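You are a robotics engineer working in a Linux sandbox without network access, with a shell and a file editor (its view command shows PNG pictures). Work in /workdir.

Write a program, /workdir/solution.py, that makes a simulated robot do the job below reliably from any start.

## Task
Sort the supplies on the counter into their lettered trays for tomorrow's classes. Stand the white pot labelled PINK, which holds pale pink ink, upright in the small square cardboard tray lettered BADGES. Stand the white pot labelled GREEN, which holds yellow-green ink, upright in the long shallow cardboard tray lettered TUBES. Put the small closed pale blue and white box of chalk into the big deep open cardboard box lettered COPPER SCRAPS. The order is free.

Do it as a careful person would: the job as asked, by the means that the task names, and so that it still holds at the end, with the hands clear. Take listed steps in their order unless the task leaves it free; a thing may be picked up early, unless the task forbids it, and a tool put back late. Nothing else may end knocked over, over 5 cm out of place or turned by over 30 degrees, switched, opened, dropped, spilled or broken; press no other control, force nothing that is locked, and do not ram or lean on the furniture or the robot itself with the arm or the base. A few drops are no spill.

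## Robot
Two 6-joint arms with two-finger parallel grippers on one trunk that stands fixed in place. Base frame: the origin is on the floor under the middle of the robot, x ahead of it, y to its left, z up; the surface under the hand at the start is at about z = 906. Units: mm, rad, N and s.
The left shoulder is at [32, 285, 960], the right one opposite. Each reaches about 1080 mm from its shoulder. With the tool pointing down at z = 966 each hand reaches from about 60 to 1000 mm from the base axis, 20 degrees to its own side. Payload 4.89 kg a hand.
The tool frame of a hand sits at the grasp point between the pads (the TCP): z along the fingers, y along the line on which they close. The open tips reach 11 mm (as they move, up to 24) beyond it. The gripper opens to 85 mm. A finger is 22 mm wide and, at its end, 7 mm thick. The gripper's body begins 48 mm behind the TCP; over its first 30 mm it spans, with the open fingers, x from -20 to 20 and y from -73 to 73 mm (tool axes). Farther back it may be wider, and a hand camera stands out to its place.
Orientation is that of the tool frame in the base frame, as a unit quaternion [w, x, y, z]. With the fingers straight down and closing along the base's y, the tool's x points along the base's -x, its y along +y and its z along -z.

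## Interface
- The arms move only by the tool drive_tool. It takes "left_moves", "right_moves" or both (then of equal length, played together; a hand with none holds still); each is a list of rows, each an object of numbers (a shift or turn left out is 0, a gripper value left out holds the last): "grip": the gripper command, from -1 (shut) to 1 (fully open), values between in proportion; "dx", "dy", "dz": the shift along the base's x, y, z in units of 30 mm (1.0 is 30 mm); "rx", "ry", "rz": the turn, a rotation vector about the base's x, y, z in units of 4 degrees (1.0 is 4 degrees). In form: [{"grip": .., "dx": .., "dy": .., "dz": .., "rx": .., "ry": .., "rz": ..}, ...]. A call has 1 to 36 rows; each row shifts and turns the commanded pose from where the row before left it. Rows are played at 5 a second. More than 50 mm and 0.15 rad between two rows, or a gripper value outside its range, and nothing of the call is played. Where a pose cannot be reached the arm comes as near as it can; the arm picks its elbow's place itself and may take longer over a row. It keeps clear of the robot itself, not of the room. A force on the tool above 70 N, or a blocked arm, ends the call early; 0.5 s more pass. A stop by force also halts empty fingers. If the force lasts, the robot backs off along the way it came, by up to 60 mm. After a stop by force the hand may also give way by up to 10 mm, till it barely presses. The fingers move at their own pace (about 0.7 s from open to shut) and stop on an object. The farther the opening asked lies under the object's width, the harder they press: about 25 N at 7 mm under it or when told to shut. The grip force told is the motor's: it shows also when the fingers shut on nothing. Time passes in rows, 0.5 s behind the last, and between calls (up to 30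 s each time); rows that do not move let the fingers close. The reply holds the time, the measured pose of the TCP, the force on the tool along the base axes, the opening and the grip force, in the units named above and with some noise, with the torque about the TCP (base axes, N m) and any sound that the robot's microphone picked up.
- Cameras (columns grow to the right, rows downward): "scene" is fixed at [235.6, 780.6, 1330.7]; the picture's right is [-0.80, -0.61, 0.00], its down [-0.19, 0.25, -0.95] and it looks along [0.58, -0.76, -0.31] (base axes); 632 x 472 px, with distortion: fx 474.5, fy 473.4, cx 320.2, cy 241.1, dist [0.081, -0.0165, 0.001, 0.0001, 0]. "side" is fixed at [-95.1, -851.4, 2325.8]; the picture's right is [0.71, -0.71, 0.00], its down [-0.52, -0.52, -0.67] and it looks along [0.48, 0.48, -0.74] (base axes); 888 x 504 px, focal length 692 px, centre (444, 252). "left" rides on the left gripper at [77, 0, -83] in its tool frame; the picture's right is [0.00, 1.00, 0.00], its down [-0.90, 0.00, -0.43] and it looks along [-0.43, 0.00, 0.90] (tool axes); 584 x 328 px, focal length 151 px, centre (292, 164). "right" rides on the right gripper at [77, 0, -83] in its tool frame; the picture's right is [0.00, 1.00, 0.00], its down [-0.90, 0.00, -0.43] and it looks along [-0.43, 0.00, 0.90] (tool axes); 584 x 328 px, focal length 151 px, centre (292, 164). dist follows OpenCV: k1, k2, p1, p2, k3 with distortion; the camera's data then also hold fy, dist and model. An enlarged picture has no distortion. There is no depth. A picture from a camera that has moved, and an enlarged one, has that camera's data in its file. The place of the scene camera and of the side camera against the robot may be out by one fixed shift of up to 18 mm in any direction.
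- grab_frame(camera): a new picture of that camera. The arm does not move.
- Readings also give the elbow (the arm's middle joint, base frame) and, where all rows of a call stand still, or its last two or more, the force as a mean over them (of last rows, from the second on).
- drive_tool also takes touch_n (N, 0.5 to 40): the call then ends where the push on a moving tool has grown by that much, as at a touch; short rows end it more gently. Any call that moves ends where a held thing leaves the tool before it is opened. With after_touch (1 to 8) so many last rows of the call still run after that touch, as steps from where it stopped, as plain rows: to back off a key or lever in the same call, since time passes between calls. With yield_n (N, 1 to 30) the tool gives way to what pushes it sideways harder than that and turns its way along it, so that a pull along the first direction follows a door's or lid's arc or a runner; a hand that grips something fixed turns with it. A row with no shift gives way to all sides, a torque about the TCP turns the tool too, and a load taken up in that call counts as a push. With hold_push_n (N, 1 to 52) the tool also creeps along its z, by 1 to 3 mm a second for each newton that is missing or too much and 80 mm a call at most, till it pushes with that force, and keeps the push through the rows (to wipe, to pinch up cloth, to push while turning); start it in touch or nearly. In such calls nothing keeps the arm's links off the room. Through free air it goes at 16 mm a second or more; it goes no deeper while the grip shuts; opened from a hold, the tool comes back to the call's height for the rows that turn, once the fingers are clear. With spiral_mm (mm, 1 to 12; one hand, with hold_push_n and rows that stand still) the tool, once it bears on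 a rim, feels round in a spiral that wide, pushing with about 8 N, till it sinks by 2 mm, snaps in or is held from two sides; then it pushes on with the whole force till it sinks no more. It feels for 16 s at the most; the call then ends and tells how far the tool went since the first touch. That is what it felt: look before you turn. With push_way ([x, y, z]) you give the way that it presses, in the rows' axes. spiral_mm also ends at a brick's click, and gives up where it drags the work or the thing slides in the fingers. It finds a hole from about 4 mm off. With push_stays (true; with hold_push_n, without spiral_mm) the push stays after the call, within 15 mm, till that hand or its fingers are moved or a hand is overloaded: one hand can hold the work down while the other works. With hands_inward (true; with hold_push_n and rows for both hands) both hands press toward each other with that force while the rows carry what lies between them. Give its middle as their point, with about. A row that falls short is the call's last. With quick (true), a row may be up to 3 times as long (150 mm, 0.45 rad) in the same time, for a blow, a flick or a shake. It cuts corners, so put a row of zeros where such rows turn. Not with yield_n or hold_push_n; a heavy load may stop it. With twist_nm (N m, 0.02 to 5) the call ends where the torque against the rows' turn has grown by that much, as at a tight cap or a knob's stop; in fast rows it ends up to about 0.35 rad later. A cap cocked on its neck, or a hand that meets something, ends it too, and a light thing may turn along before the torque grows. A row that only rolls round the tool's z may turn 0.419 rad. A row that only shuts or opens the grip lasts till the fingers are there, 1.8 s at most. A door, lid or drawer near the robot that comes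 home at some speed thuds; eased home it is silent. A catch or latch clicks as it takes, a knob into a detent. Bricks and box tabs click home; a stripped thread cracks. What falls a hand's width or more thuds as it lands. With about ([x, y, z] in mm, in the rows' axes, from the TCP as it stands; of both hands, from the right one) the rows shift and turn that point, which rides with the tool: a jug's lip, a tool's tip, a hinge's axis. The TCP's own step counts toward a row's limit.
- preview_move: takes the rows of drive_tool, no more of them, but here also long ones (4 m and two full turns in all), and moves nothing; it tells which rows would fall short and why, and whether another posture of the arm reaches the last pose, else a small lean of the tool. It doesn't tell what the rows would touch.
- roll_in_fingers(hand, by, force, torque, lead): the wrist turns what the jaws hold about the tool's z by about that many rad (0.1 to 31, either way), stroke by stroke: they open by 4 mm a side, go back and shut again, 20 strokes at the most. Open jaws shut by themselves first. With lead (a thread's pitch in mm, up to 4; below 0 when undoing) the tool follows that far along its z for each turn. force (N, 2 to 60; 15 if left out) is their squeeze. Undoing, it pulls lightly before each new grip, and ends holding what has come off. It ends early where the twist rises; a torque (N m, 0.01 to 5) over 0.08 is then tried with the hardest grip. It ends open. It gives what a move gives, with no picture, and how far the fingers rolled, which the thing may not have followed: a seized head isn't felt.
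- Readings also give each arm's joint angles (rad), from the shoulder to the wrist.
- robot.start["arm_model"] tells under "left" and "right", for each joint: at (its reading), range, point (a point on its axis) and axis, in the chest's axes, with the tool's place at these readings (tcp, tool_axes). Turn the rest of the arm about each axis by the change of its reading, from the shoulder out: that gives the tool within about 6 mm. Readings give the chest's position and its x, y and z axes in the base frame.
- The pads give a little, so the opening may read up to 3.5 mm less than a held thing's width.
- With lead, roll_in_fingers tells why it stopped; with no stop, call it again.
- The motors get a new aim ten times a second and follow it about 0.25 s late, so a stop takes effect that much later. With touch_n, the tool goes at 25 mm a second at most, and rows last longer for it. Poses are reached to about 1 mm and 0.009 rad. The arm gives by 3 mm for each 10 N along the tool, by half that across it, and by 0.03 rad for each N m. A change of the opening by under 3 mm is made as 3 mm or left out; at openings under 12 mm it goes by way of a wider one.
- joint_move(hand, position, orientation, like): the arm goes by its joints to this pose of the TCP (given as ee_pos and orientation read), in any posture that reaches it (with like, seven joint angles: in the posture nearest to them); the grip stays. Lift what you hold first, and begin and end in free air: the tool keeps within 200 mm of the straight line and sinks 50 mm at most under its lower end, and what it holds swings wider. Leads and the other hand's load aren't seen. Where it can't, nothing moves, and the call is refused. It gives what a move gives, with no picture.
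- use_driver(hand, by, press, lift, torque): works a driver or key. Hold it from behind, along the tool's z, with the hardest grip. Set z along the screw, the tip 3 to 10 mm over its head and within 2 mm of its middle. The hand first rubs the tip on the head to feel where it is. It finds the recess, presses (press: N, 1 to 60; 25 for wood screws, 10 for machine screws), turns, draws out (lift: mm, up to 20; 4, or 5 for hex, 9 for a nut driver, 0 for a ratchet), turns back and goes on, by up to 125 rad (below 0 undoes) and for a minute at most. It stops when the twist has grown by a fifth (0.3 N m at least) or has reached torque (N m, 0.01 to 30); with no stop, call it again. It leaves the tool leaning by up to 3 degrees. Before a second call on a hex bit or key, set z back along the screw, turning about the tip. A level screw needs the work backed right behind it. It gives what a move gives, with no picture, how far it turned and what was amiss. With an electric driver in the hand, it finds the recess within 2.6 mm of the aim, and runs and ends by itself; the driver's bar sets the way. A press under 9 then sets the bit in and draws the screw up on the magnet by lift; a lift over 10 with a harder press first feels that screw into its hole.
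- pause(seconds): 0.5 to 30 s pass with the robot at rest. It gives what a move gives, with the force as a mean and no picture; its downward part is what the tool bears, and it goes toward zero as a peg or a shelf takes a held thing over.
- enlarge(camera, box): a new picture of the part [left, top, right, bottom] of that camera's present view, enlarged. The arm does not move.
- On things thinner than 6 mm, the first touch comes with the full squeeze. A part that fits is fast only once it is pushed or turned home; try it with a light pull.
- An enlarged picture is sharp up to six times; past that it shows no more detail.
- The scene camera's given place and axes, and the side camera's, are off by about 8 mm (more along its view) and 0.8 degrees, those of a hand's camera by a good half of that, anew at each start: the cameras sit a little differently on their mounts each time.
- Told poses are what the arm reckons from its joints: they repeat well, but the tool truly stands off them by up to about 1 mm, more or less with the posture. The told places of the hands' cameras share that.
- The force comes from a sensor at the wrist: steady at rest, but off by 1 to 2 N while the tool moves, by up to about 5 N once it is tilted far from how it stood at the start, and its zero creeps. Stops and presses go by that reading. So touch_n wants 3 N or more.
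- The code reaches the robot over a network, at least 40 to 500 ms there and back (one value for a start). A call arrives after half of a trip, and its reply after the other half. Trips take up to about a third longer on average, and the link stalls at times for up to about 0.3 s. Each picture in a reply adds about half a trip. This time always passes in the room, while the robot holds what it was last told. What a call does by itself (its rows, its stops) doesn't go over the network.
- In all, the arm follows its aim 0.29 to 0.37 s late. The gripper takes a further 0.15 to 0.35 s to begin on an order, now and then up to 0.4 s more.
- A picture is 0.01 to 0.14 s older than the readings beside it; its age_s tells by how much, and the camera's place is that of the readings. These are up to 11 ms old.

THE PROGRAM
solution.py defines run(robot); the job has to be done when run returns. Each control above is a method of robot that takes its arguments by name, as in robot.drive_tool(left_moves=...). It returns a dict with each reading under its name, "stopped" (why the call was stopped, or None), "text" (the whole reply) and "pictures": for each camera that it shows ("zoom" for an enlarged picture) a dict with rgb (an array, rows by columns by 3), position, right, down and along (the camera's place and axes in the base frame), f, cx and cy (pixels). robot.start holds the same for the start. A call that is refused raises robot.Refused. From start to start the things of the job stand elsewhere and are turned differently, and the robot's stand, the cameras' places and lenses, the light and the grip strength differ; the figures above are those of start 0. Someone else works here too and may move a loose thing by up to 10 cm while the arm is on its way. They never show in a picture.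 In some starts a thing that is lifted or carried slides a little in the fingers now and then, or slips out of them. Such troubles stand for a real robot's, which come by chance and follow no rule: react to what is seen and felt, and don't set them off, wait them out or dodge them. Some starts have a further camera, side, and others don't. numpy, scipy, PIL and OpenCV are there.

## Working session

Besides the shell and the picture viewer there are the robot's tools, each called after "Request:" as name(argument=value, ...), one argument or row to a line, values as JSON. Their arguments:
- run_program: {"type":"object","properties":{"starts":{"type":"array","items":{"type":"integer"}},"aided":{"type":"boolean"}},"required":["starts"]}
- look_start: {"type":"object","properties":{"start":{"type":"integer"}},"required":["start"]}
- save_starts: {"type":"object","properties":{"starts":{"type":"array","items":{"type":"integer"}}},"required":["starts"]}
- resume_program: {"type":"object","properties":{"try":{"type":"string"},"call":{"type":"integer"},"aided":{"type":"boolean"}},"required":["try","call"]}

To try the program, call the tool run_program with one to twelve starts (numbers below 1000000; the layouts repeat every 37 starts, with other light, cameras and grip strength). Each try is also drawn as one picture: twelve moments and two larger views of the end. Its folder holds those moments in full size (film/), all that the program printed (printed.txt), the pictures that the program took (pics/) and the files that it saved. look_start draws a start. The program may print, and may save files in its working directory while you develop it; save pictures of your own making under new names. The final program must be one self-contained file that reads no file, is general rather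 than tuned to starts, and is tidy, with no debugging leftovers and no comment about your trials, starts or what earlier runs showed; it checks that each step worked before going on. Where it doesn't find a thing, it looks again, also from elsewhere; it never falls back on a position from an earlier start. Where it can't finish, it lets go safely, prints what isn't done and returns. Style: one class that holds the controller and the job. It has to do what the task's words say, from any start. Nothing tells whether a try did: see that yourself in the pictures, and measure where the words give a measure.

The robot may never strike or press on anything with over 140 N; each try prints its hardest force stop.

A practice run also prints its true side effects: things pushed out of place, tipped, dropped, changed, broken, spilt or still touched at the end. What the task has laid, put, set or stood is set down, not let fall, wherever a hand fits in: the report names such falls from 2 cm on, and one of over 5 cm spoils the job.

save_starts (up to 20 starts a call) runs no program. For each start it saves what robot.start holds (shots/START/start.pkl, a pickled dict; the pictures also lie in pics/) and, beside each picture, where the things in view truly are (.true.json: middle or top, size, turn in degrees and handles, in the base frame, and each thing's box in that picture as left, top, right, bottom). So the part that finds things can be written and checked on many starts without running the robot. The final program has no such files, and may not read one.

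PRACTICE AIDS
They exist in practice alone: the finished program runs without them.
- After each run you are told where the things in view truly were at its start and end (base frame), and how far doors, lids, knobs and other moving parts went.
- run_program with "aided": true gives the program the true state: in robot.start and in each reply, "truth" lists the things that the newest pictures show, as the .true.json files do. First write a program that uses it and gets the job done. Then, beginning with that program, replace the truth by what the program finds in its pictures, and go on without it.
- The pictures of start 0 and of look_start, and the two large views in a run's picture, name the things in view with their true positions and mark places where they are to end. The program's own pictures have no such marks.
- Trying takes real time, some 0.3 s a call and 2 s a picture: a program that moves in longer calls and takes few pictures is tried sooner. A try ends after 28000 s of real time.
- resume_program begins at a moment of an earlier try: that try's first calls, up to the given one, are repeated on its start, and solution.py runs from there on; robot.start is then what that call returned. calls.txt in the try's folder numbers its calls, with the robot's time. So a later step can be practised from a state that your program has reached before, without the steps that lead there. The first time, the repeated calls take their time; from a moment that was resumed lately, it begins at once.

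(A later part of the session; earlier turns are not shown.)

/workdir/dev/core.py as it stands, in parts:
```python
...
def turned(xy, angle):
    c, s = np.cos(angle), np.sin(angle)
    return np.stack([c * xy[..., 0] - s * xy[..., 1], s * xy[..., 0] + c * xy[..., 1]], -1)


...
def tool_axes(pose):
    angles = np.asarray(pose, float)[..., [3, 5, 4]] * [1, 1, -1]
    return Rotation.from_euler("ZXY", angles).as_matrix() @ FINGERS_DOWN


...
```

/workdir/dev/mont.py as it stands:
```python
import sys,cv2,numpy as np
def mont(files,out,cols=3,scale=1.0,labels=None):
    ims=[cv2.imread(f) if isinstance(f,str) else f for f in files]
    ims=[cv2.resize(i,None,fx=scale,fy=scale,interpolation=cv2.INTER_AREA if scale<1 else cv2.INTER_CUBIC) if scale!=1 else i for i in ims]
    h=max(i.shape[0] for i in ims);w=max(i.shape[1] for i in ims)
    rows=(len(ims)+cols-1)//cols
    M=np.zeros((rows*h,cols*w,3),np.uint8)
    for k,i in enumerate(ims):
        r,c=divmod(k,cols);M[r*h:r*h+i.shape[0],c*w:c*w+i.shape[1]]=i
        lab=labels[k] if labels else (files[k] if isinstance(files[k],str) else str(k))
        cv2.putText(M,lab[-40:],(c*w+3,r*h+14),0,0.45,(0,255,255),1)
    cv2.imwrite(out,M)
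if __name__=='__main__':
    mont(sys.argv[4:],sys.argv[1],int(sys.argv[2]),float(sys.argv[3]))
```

```bash
cd /workdir; ls runs/004_start13; for d in runs/004_*; do echo $d $(grep -c "look hover" $d/log.txt) $(grep -c "look lost" $d/log.txt); grep '!!' $d/log.txt | grep -v "changed by as much" | cut -c1-250| sort | uniq -c; done; cut -c1-150 runs/004_start13/log.txt | sed -n 8,200p | grep -v "0.45 *-\?0\. *\]" | head -90
```

```text
calls.txt
film
film.png
log.txt
pics
printed.txt
rec.pkl
solution.py
runs/004_start0 3 0
runs/004_start1 4 0
runs/004_start10 4 0
runs/004_start13 7 0
      4    !! ['left hand out of reach, approached as far as the arm can: row 2 (row 2: joint 3 at its end (1 is at the shoulder); short by 5.0 mm and 0.052 rad)']
      1    !! ['left hand out of reach, approached as far as the arm can: row 2 (row 2: joint 3 at its end (1 is at the shoulder); short by 5.0 mm and 0.07 rad)']
      1    !! ['left hand out of reach, approached as far as the arm can: row 3 (row 3: joint 3 at its end (1 is at the shoulder); short by 4.0 mm and 0.052 rad)']
      1    !! ['left hand out of reach, approached as far as the arm can: row 8 (row 8: joint 3 at its end (1 is at the shoulder); short by 12.0 mm and 0.105 rad)']
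runs/004_start14 3 0
runs/004_start18 4 0
runs/004_start2 4 0
runs/004_start5 4 0
runs/004_start8 4 0
runs/004_start9 3 0
      1    !! ['right hand out of reach, approached as far as the arm can: row 11 (row 11: joint 3 at its end (1 is at the shoulder); short by 6.0 mm and 0.052 rad)']
16.4 right [ 600. -450. 1200.] [0.29 0.15 0.  ] F [-0.5, 0.7, -0.2] o 85.2 0.2
18.7 right [ 600. -450. 1200.] [0.29 0.15 0.  ] F [-0.3, 0.6, -0.4] o 36.4 0.2
26.0 right [ 845. -424. 1036.] [-3.   -0.49  0.06] F [-1.2, 1.1, 0.4] o 36.4 0.1
look hover green pot
28.9 right [ 846. -424. 1024.] [-3.   -0.49  0.06] F [-1.0, 0.6, 0.8] o 36.4 0.2
31.6 right [ 845. -424.  987.] [-3.01 -0.49  0.07] F [-1.1, 0.5, 0.2] o 36.4 0.0
33.5 right [ 845. -423.  987.] [-3.   -0.49  0.06] F [-0.9, 1.2, 0.5] o 6.4 37.6
37.7 right [ 964. -191. 1056.] [-2.66 -0.49  0.06] F [-1.3, 0.2, -3.1] o 6.4 37.1
      ~ green pot [ 988. -228. 1016.] 18.0 tilt 0 rel [ -4.  44. -40.]
look over green pot
39.6 right [ 964. -192. 1020.] [-2.65 -0.49  0.06] F [-0.9, 0.7, -3.0] o 6.4 37.2
      ~ green pot [ 989. -229.  980.] 18.0 tilt 0 rel [ -4.  44. -40.]
42.9 right [ 963. -192.  990.] [-2.65 -0.49  0.06] F [-1.2, 0.4, -1.6] o 6.4 36.8
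   !! ["stopped in row 13 (right hand): the force on the tool changed by as much as was asked; the commanded pose now lies on the row's line, as far a
      ~ green pot [ 988. -229.  950.] 18.0 tilt 0 rel [ -4.  44. -40.]
44.8 right [ 963. -192.  990.] [-2.65 -0.49  0.06] F [-1.2, 0.1, 0.4] o 36.0 0.1
46.5 right [ 963. -192. 1041.] [-2.65 -0.49  0.06] F [-1.0, 0.7, -0.9] o 36.0 0.0
look after green pot
48.7 right [ 963. -192. 1041.] [-2.65 -0.49  0.06] F [-1.3, 0.7, -0.1] o 84.8 0.0
62.9 right [ 480. -480. 1200.] [0.  0.3 0. ] F [-0.4, 0.9, -0.2] o 84.8 0.1
72.6 left [ 723. -164. 1036.] [-3.   -0.77  0.06] F [0.1, -1.4, -0.6] o 36.4 0.0
look hover pink pot
75.6 left [ 722. -163. 1023.] [-3.   -0.77  0.06] F [0.1, -2.0, -0.3] o 36.4 0.1
78.3 left [ 722. -162.  985.] [-2.99 -0.77  0.06] F [0.5, -2.1, 0.0] o 36.4 0.0
80.2 left [ 722. -162.  985.] [-2.99 -0.77  0.06] F [0.6, -1.9, -0.1] o 7.5 38.5
85.0 left [ 960.   51. 1044.] [-2.8  -0.77  0.06] F [0.6, -2.6, -3.5] o 7.5 37.6
      ~ pink pot [ 980.   12. 1006.] 14.0 tilt 0 rel [ -5.  43. -38.]
look over pink pot
86.7 left [ 962.   50. 1018.] [-2.8  -0.77  0.06] F [0.7, -2.6, -3.1] o 7.5 37.7
      ~ pink pot [981.  11. 980.] 14.0 tilt 0 rel [ -5.  43. -38.]
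90.1 left [963.  52. 989.] [-2.8  -0.77  0.06] F [1.3, -2.1, -2.0] o 7.5 38.1
   !! ["stopped in row 14 (left hand): the force on the tool changed by as much as was asked; the commanded pose now lies on the row's line, as far al
      ~ pink pot [982.  12. 950.] 14.0 tilt 0 rel [ -5.  44. -39.]
92.0 left [962.  51. 989.] [-2.8  -0.77  0.06] F [0.8, -1.8, -0.5] o 36.0 0.0
93.7 left [ 962.   51. 1039.] [-2.8  -0.77  0.06] F [0.7, -2.7, -0.9] o 36.0 0.0
look after pink pot
95.7 left [ 962.   51. 1039.] [-2.8  -0.77  0.06] F [0.5, -2.7, -0.9] o 84.8 0.1
98.0 left [ 898.   74. 1080.] [-2.28 -0.54  0.05] F [0.9, -2.2, -0.9] o 84.8 0.1
98.0 right [ 513. -434. 1214.] [ 0.    0.34 -0.  ] F [-1.1, -0.2, 0.1] o 84.8 0.1
   !! ['left hand out of reach, approached as far as the arm can: row 8 (row 8: joint 3 at its end (1 is at the shoulder); short by 12.0 mm and 0.105 
101.3 right [ 480. -480. 1200.] [0.  0.3 0. ] F [-0.4, 0.4, 0.0] o 84.8 0.1
103.7 left [ 895.   73. 1079.] [-2.26 -0.53  0.05] F [1.4, -1.9, -1.1] o 84.8 0.1
   !! ['left hand out of reach, approached as far as the arm can: row 2 (row 2: joint 3 at its end (1 is at the shoulder); short by 5.0 mm and 0.052 r
look hover chalk box
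105.4 left [ 891.   73. 1077.] [-2.23 -0.51  0.06] F [1.0, -2.0, -0.7] o 84.8 0.0
   !! ['left hand out of reach, approached as far as the arm can: row 2 (row 2: joint 3 at its end (1 is at the shoulder); short by 5.0 mm and 0.07 ra
look hover chalk box
107.1 left [ 888.   72. 1076.] [-2.21 -0.5   0.06] F [1.9, -2.2, -0.2] o 84.8 0.1
   !! ['left hand out of reach, approached as far as the arm can: row 2 (row 2: joint 3 at its end (1 is at the shoulder); short by 5.0 mm and 0.052 r
look hover chalk box
108.7 left [ 884.   72. 1074.] [-2.19 -0.48  0.06] F [1.0, -1.7, -0.2] o 84.8 0.1
   !! ['left hand out of reach, approached as far as the arm can: row 2 (row 2: joint 3 at its end (1 is at the shoulder); short by 5.0 mm and 0.052 r
look hover chalk box
110.4 left [ 881.   71. 1073.] [-2.16 -0.46  0.07] F [0.9, -1.4, -0.4] o 85.2 0.0
   !! ['left hand out of reach, approached as far as the arm can: row 2 (row 2: joint 3 at its end (1 is at the shoulder); short by 5.0 mm and 0.052 r
111.7 left [ 876.   69. 1070.] [-2.13 -0.44  0.06] F [2.0, -1.7, -0.5] o 84.8 0.0
   !! ['left hand out of reach, approached as far as the arm can: row 3 (row 3: joint 3 at its end (1 is at the shoulder); short by 4.0 mm and 0.052 r
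113.8 left [ 856.   56. 1054.] [-1.91 -0.38  0.21] F [1.1, -1.6, -0.4] o 84.8 0.0
115.2 left [ 855.   56. 1103.] [-1.91 -0.38  0.21] F [1.2, -1.9, -0.5] o 85.2 0.1
125.3 right [ 479. -480. 1200.] [0.01 0.3  0.  ] F [-0.6, 0.7, 0.2] o 84.8 0.0
129.5 left [ 736.  -21. 1013.] [-0.65  0.62 -0.  ] F [-0.8, 0.6, 0.4] o 85.2 0.1
look hover chalk box
131.4 left [ 737.  -20. 1003.] [-0.65  0.63 -0.  ] F [-1.1, 0.1, 0.9] o 84.8 0.0
134.1 left [736. -19. 968.] [-0.64  0.64  0.  ] F [-0.8, -0.3, 1.0] o 84.8 0.1
135.8 left [736. -19. 968.] [-0.64  0.64  0.  ] F [-0.3, -0.7, 0.3] o 78.4 17.9
142.1 left [1034.  271. 1112.] [0.05 0.62 0.  ] F [-0.4, -1.9, -2.8] o 78.4 17.4
      ~ chalk box [1031.  271. 1087.] 3.0 tilt 1 rel [ -3.   0. -25.]
look over chalk box
145.0 left [1035.  270. 1002.] [ 0.04  0.63 -0.01] F [-0.1, -1.7, -2.2] o 78.4 17.4
      ~ chalk box [1033.  270.  977.] 2.0 tilt 1 rel [ -2.  -0. -25.]
148.0 left [1033.  270.  977.] [0.05 0.63 0.  ] F [0.0, -1.2, -1.6] o 78.4 17.5
   !! ["stopped in row 12 (left hand): the force on the tool changed by as much as was asked; the commanded pose now lies on the row's line, as far al
      ~ chalk box [1031.  270.  952.] 3.0 tilt 1 rel [ -2.   0. -25.]
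149.7 left [1033.  270.  977.] [0.05 0.63 0.  ] F [-0.2, -1.2, -0.1] o 85.2 0.0
      ~ chalk box [1034.  270.  951.] 3.0 tilt 3 rel [  1.   0. -26.]
152.0 left [1034.  270. 1077.] [0.05 0.63 0.  ] F [0.0, -1.3, -0.3] o 85.2 0.1
look after chalk box
155.6 left [ 630.  170. 1260.] [0.   0.46 0.  ] F [0.3, -0.9, -0.5] o 85.2 0.1
{'pink pot': True, 'green pot': True, 'chalk box': True}
```

```bash
cd /workdir; for d in runs/004_*; do echo $d; grep -B2 "look hover" $d/log.txt | grep '~' | cut -c1-150; done; grep -h -B1 "look over" runs/004_*/log.txt | grep '~' | awk '{$1="";print}' | sed 's/\[[^]]*\] [-0-9.]* tilt/tilt/' | sort | uniq -c; grep -B3 -A3 "out of reach" runs/004_start9/log.txt | cut -c1-130
cat > dev/rec.py <<'E'
import pickle,cv2,numpy as np,glob
def load(d):
    R=pickle.load(open(d+'/rec.pkl','rb'))
    for r in R: r['pic']['rgb']=cv2.imdecode(r['pic']['rgb'],1)
    return R
if __name__=='__main__':
    import sys
    from mont import mont
    R=load(sys.argv[1]);R=[r for r in R if not r['tag'].startswith(('survey1','survey2'))]
    mont([r['pic']['rgb'][...,::-1] for r in R],'dev/m1.png',4,0.8,[r['tag']+' '+r['hand'] for r in R])
E
python3 dev/rec.py runs/004_start2
```

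```text
runs/004_start0
runs/004_start1
      ~ pink pot [ 756. -152.  946.] 131.0 tilt 0 rel [ -13. -109.  -91.]
runs/004_start10
      ~ green pot [ 752. -360.  946.] 163.0 tilt 0 rel [  40. -106.  -91.]
runs/004_start13
runs/004_start14
runs/004_start18
      ~ green pot [ 685. -268.  946.] -108.0 tilt 0 rel [-44.  75. -91.]
runs/004_start2
      ~ chalk box [ 770. -123.  944.] 149.0 tilt 0 rel [ 40. -41. -68.]
      ~ chalk box [ 781. -161.  943.] 149.0 tilt 0 rel [ 68. -69. -69.]
runs/004_start5
      ~ pink pot [ 651. -228.  946.] 89.0 tilt 0 rel [ 72.  86. -88.]
runs/004_start8
      ~ pink pot [ 684. -209.  946.] -89.0 tilt 0 rel [ -7.  94. -90.]
runs/004_start9
      1  chalk box tilt 0 rel [ -3. -0. -25.]
      1  chalk box tilt 0 rel [ -3. 0. -26.]
      2  chalk box tilt 0 rel [ 2. -0. -24.]
      1  chalk box tilt 0 rel [ 2. -1. -25.]
      1  chalk box tilt 0 rel [ 2. 0. -26.]
      1  chalk box tilt 0 rel [ 4. -0. -24.]
      1  chalk box tilt 1 rel [ -3. 0. -24.]
      1  chalk box tilt 1 rel [ -3. 0. -25.]
      1  chalk box tilt 2 rel [ -1. -1. -30.]
      1  green pot tilt 0 rel [ -3. -45. -41.]
      1  green pot tilt 0 rel [ -4. -43. -38.]
      1  green pot tilt 0 rel [ -4. -45. -40.]
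      1  green pot tilt 0 rel [ -4. 44. -40.]
      1  green pot tilt 0 rel [ -5. -44. -40.]
      1  green pot tilt 0 rel [ -5. -44. -41.]
      1  green pot tilt 0 rel [ -5. 44. -41.]
      1  green pot tilt 0 rel [ -5. 45. -40.]
      1  green pot tilt 1 rel [ -3. 43. -41.]
      1  green pot tilt 3 rel [ -7. 45. -43.]
      1  pink pot tilt 0 rel [ -3. -45. -40.]
      1  pink pot tilt 0 rel [ -3. 44. -39.]
      1  pink pot tilt 0 rel [ -4. -44. -39.]
      1  pink pot tilt 0 rel [ -4. -44. -40.]
      1  pink pot tilt 0 rel [ -4. 44. -40.]
      1  pink pot tilt 0 rel [ -5. 43. -38.]
      1  pink pot tilt 0 rel [ -5. 43. -40.]
      1  pink pot tilt 0 rel [ -5. 44. -40.]
      1  pink pot tilt 1 rel [ -4. -42. -40.]
      1  pink pot tilt 1 rel [ -5. -44. -40.]
109.9 right [ 961.  -35. 1039.] [ 2.9  -0.77 -0.06] F [1.0, -0.6, -0.2] o 85.2 0.1
113.0 left [ 525.  386. 1218.] [ 0.    0.35 -0.  ] F [-0.6, 0.0, 0.2] o 85.2 0.1
113.0 right [ 865. -103. 1102.] [ 2.07 -0.42 -0.05] F [0.6, -0.8, -0.5] o 85.2 0.1
   !! ['right hand out of reach, approached as far as the arm can: row 11 (row 11: joint 3 at its end (1 is at the shoulder); shor
121.9 right [ 480. -479. 1201.] [ 0.   0.3 -0. ] F [0.7, -0.5, 0.1] o 85.2 0.1
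126.9 left [ 762.   82. 1013.] [0.75 0.63 0.  ] F [-0.7, -0.1, 1.1] o 85.2 0.0
look hover chalk box
```

View /workdir/dev/m1.png

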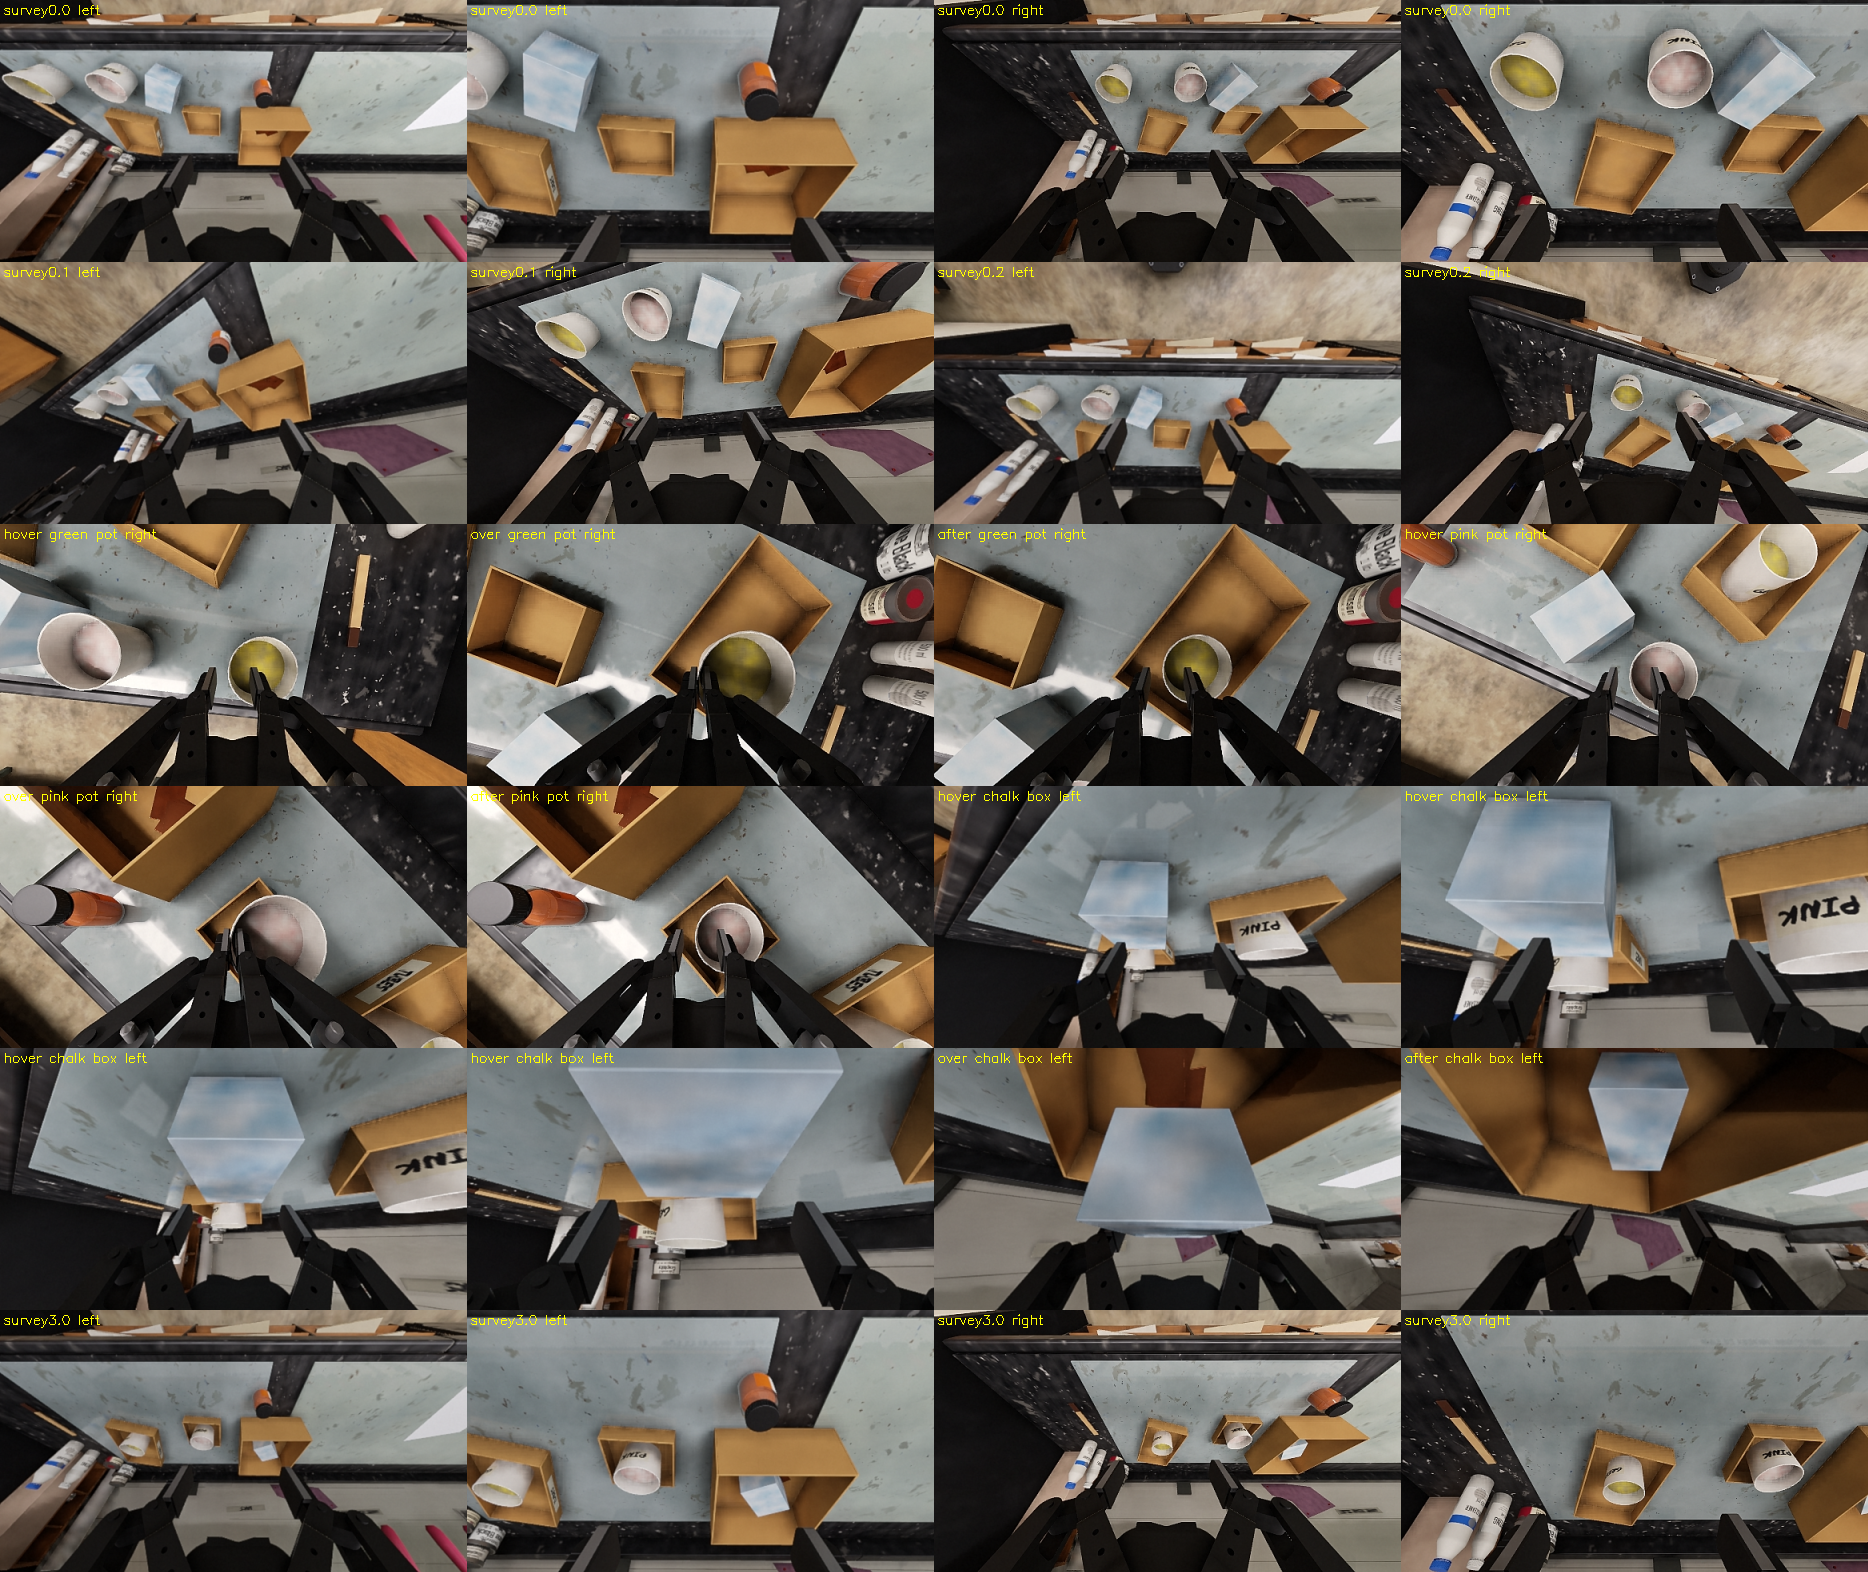

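```bash
cd /workdir; cat > dev/fing.py <<'E'
import numpy as np,cv2,glob
from rec import load
from mont import mont
from core import *
ims=[]
for d,tag in [('runs/004_start2','hover chalk box'),('runs/004_start0','hover chalk box'),('runs/004_start5','hover chalk box'),('runs/004_start10','hover chalk box')]:
    r=[r for r in load(d) if r['tag']==tag and r['box']][-1];p=r['pic']
    k=1.6;im=cv2.resize((255*(p['rgb'][...,::-1]/255)**0.6).astype('u1'),None,fx=k,fy=k,interpolation=cv2.INTER_CUBIC)
    A=np.array([p['right'],p['down'],p['along']])
    print((p['position']-r['pose'][:3])@tool_axes(r['pose']),(A@tool_axes(r['pose'])).round(4).tolist())
    for x in(-11,11):
        for y in(-49.5,-42.5,42.5,49.5):
            for z in(11,-26.5):
                X=A@(r['pose'][:3]+tool_axes(r['pose'])@[x,y,z]-p['position']);u=(X[:2]/X[2]*p['f']+[p['cx'],p['cy']])*k
                cv2.circle(im,tuple(u.astype(int)),2,(0,0,255),-1)
    ims.append(im)
mont(ims,'dev/m1.png',2)
E
python3 dev/fing.py
```

```text
[ 76.17505843  -1.81299067 -82.5368617 ] [[-0.0012, 1.0, 0.0017], [-0.9019, -0.0004, -0.4319], [-0.432, -0.0021, 0.902]]
[ 75.71031322  -2.02449838 -82.61749136] [[0.0006, 1.0, -0.0012], [-0.9018, -0.0, -0.4321], [-0.4323, 0.0013, 0.9018]]
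[ 75.92905808  -2.03040257 -82.80184541] [[-0.0004, 1.0001, 0.0003], [-0.9032, -0.0002, -0.4294], [-0.4294, -0.0004, 0.9031]]
[ 75.83437223  -1.77181429 -82.39962781] [[-0.0026, 1.0, 0.0007], [-0.903, -0.002, -0.4298], [-0.4296, -0.0017, 0.903]]
```

View /workdir/dev/m1.png

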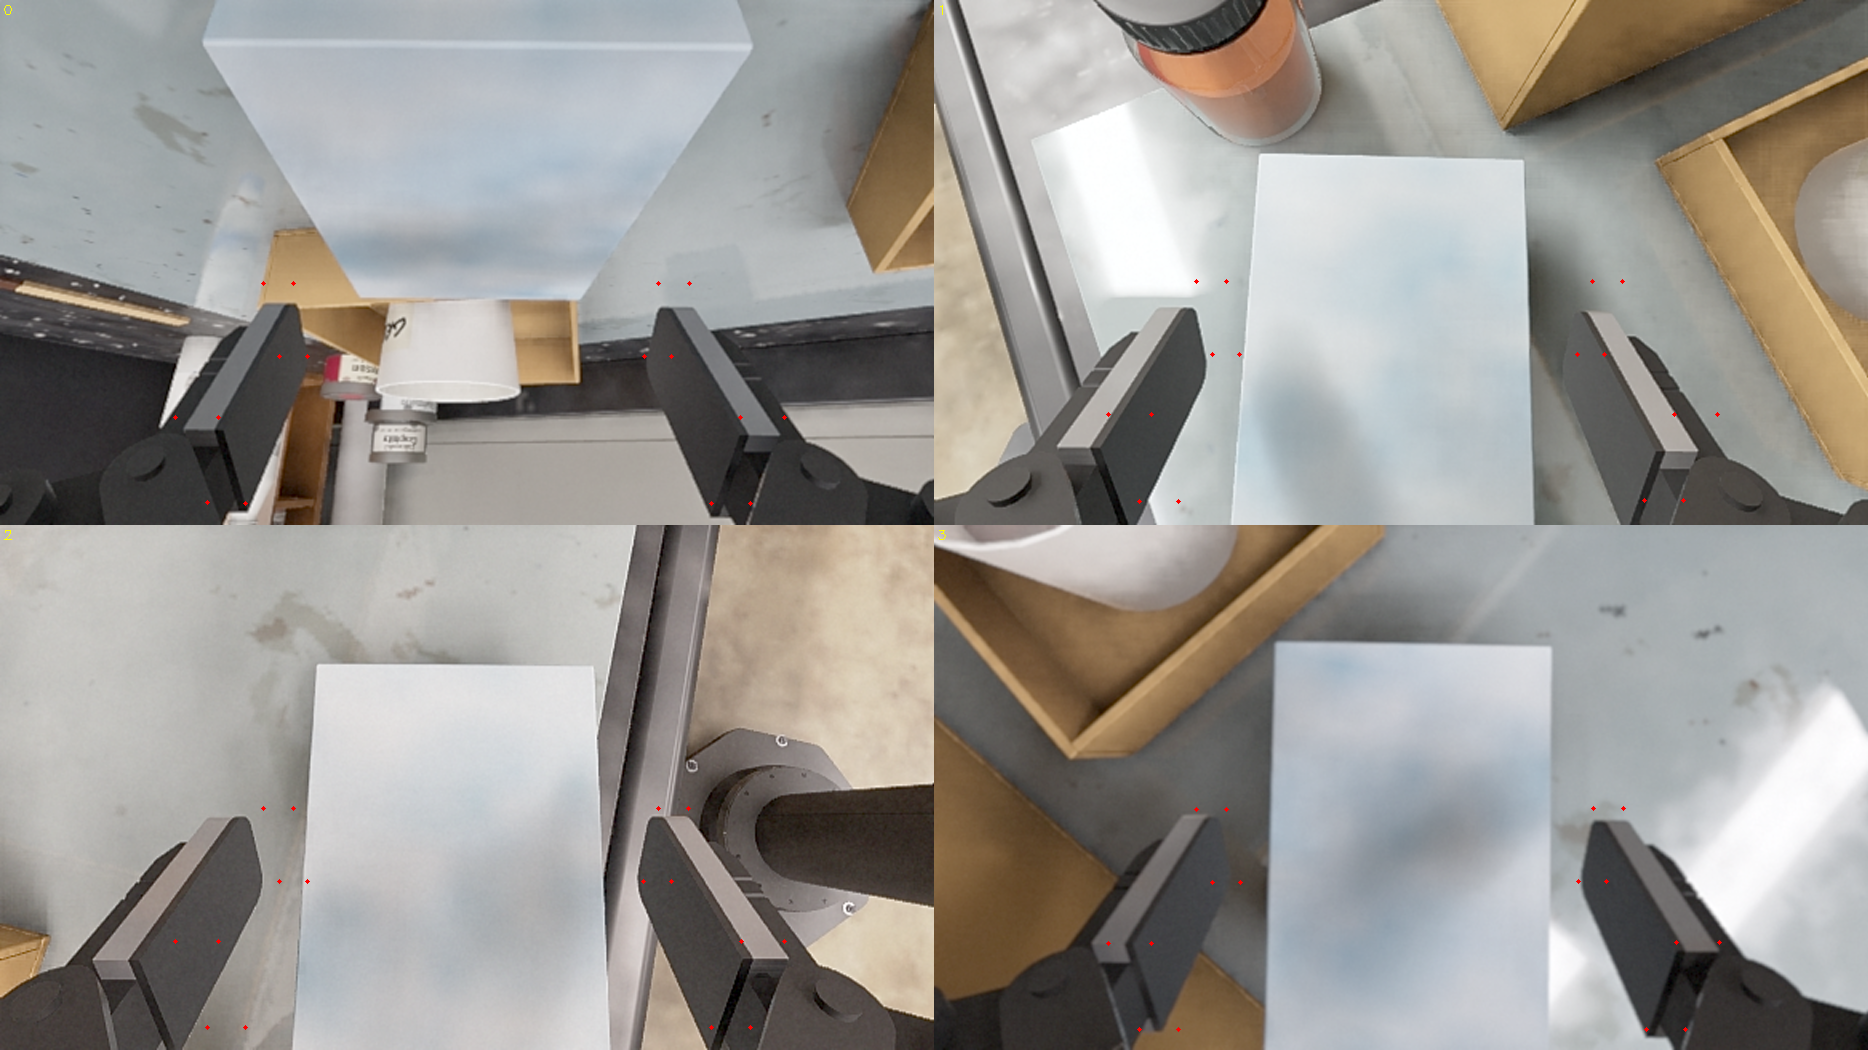

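```bash
cd /workdir; cat > dev/col.py <<'E'
import numpy as np,cv2,glob,collections
from rec import load
from core import *
np.set_printoptions(suppress=True,linewidth=200,precision=2)
def samp(p,X):
    A=np.array([p['right'],p['down'],p['along']]);C=(X-p['position'])@A.T;u=C[:,:2]/C[:,2:]*p['f']+[p['cx'],p['cy']]
    ok=(C[:,2]>0)&(u[:,0]>0)&(u[:,0]<583)&(u[:,1]>0)&(u[:,1]<327)&(C[:,1]/C[:,2]<0.12)
    u=u[ok].astype(int);return cv2.GaussianBlur(p['rgb'],(0,0),1)[u[:,1],u[:,0]].astype(float)
def feat(c):
    l=np.log(c+10);return np.c_[l.mean(1),l[:,0]-l[:,2],l[:,1]-(l[:,0]+l[:,2])/2]
S=collections.defaultdict(list);rng=np.random.default_rng(0)
for d in sorted(glob.glob('runs/004_*')):
    row=collections.defaultdict(list)
    for r in load(d):
        if not r['tag'].startswith(('survey0.0','survey0.1','hover')):continue
        p=r['pic'];T=r['truth']
        c=samp(p,np.c_[rng.uniform([640,-500],[1100,230],(3000,2)),np.full(3000,906)])
        if len(c)<50: continue
        f=feat(c);f=f[(f[:,1]<0.25)&(f[:,0]>4)];slab=np.median(f,0);row[r['hand']].append(slab)
        for n,t in T.items():
            q=rng.uniform(-.4,.4,(300,2));z=t.top
            if 'pot' in n:
                q=q[np.linalg.norm(q,axis=1)<.4];z=t.top-30
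            X=np.c_[t.xy+turned(q*t.size[:2],t.yaw),np.full(len(q),z)]
            if 'pot' in n:
                Y=X+(p['position']-X)*(30/(p['position'][2]-z));X=X[np.linalg.norm(Y[:,:2]-t.xy,axis=1)<41]
            if 'jar' in n:
                c=samp(p,np.c_[t.xy+q*35,X[:,2]])
                if len(c)>30:S['lid'].append(np.median(feat(c),0)-slab)
                X=np.c_[t.xy+q*35,X[:,2]-60]
            c=samp(p,X)
            if len(c)>30:S[n].append(np.median(feat(c),0)-slab)
    print(d,*[(np.median(v,0),np.ptp(v,axis=0)) for v in row.values()])
for n,v in S.items(): print(n,len(v),*np.percentile(v,[0,5,50,95,100],axis=0).T)
E
python3 dev/col.py | sed 's/array//g'
```

```text
runs/004_start0 (([ 4.93, -0.02,  0.04]), ([0.35, 0.08, 0.03])) (([ 5.  , -0.02,  0.04]), ([0.16, 0.  , 0.  ]))
runs/004_start1 (([ 5.06, -0.07,  0.02]), ([0.17, 0.04, 0.01])) (([ 5.1 , -0.06,  0.02]), ([0.1 , 0.01, 0.  ]))
runs/004_start10 (([ 4.97, -0.06,  0.01]), ([0.09, 0.02, 0.  ])) (([ 4.9 , -0.07,  0.02]), ([0.23, 0.01, 0.  ]))
runs/004_start13 (([ 4.79, -0.01,  0.04]), ([0.52, 0.08, 0.01])) (([ 5.21, -0.02,  0.04]), ([0.15, 0.01, 0.  ]))
runs/004_start14 (([5.  , 0.  , 0.03]), ([0.19, 0.02, 0.01])) (([ 5.05, -0.01,  0.04]), ([0.21, 0.01, 0.  ]))
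runs/004_start18 (([5.12, 0.01, 0.04]), ([0.11, 0.01, 0.01])) (([4.91, 0.05, 0.04]), ([0.29, 0.01, 0.  ]))
runs/004_start2 (([ 5.02, -0.08,  0.01]), ([0.1 , 0.03, 0.  ])) (([ 5.01, -0.02,  0.02]), ([0.13, 0.01, 0.01]))
runs/004_start5 (([5.12, 0.04, 0.01]), ([0.14, 0.02, 0.  ])) (([ 5.23,  0.01, -0.  ]), ([0.17, 0.01, 0.  ]))
runs/004_start8 (([ 4.99, -0.03,  0.01]), ([0.18, 0.  , 0.  ])) (([ 5.18, -0.07,  0.01]), ([0.19, 0.01, 0.  ]))
runs/004_start9 (([ 5.04, -0.04, -0.  ]), ([0.12, 0.02, 0.01])) (([ 5.07, -0.14,  0.01]), ([0.24, 0.01, 0.  ]))
pink pot 72 [-0.12  0.08  0.23  0.4   0.51] [0.07 0.1  0.17 0.22 0.26] [-0.08 -0.07 -0.05 -0.03 -0.01]
BADGES tray 97 [-0.48 -0.41 -0.27  0.06  0.16] [0.07 0.18 0.86 0.92 0.97] [-0.03 -0.03  0.08  0.1   0.11]
green pot 54 [-0.52 -0.29 -0.09  0.06  0.18] [0.19 0.43 0.78 0.9  0.93] [0.03 0.09 0.25 0.29 0.3 ]
TUBES tray 68 [-0.31 -0.29 -0.15 -0.05  0.13] [0.17 0.56 0.83 0.91 0.95] [-0.    0.03  0.09  0.11  0.11]
chalk box 81 [0.02 0.13 0.31 0.4  0.46] [-0.1  -0.07 -0.04 -0.    0.03] [-0.03 -0.03 -0.01 -0.01  0.  ]
COPPER SCRAPS box 55 [-0.98 -0.88 -0.46 -0.26 -0.16] [0.78 0.89 0.96 1.27 1.28] [0.07 0.08 0.09 0.1  0.1 ]
lid 52 [-1.41 -1.31 -1.14  0.19  0.3 ] [-0.    0.    0.1   0.14  0.15] [-0.06 -0.05 -0.05 -0.02 -0.01]
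pigment jar 66 [-1.19 -1.14 -0.52 -0.23  0.2 ] [0.1  0.12 0.96 1.24 1.27] [-0.12 -0.11 -0.09 -0.05 -0.04]
```

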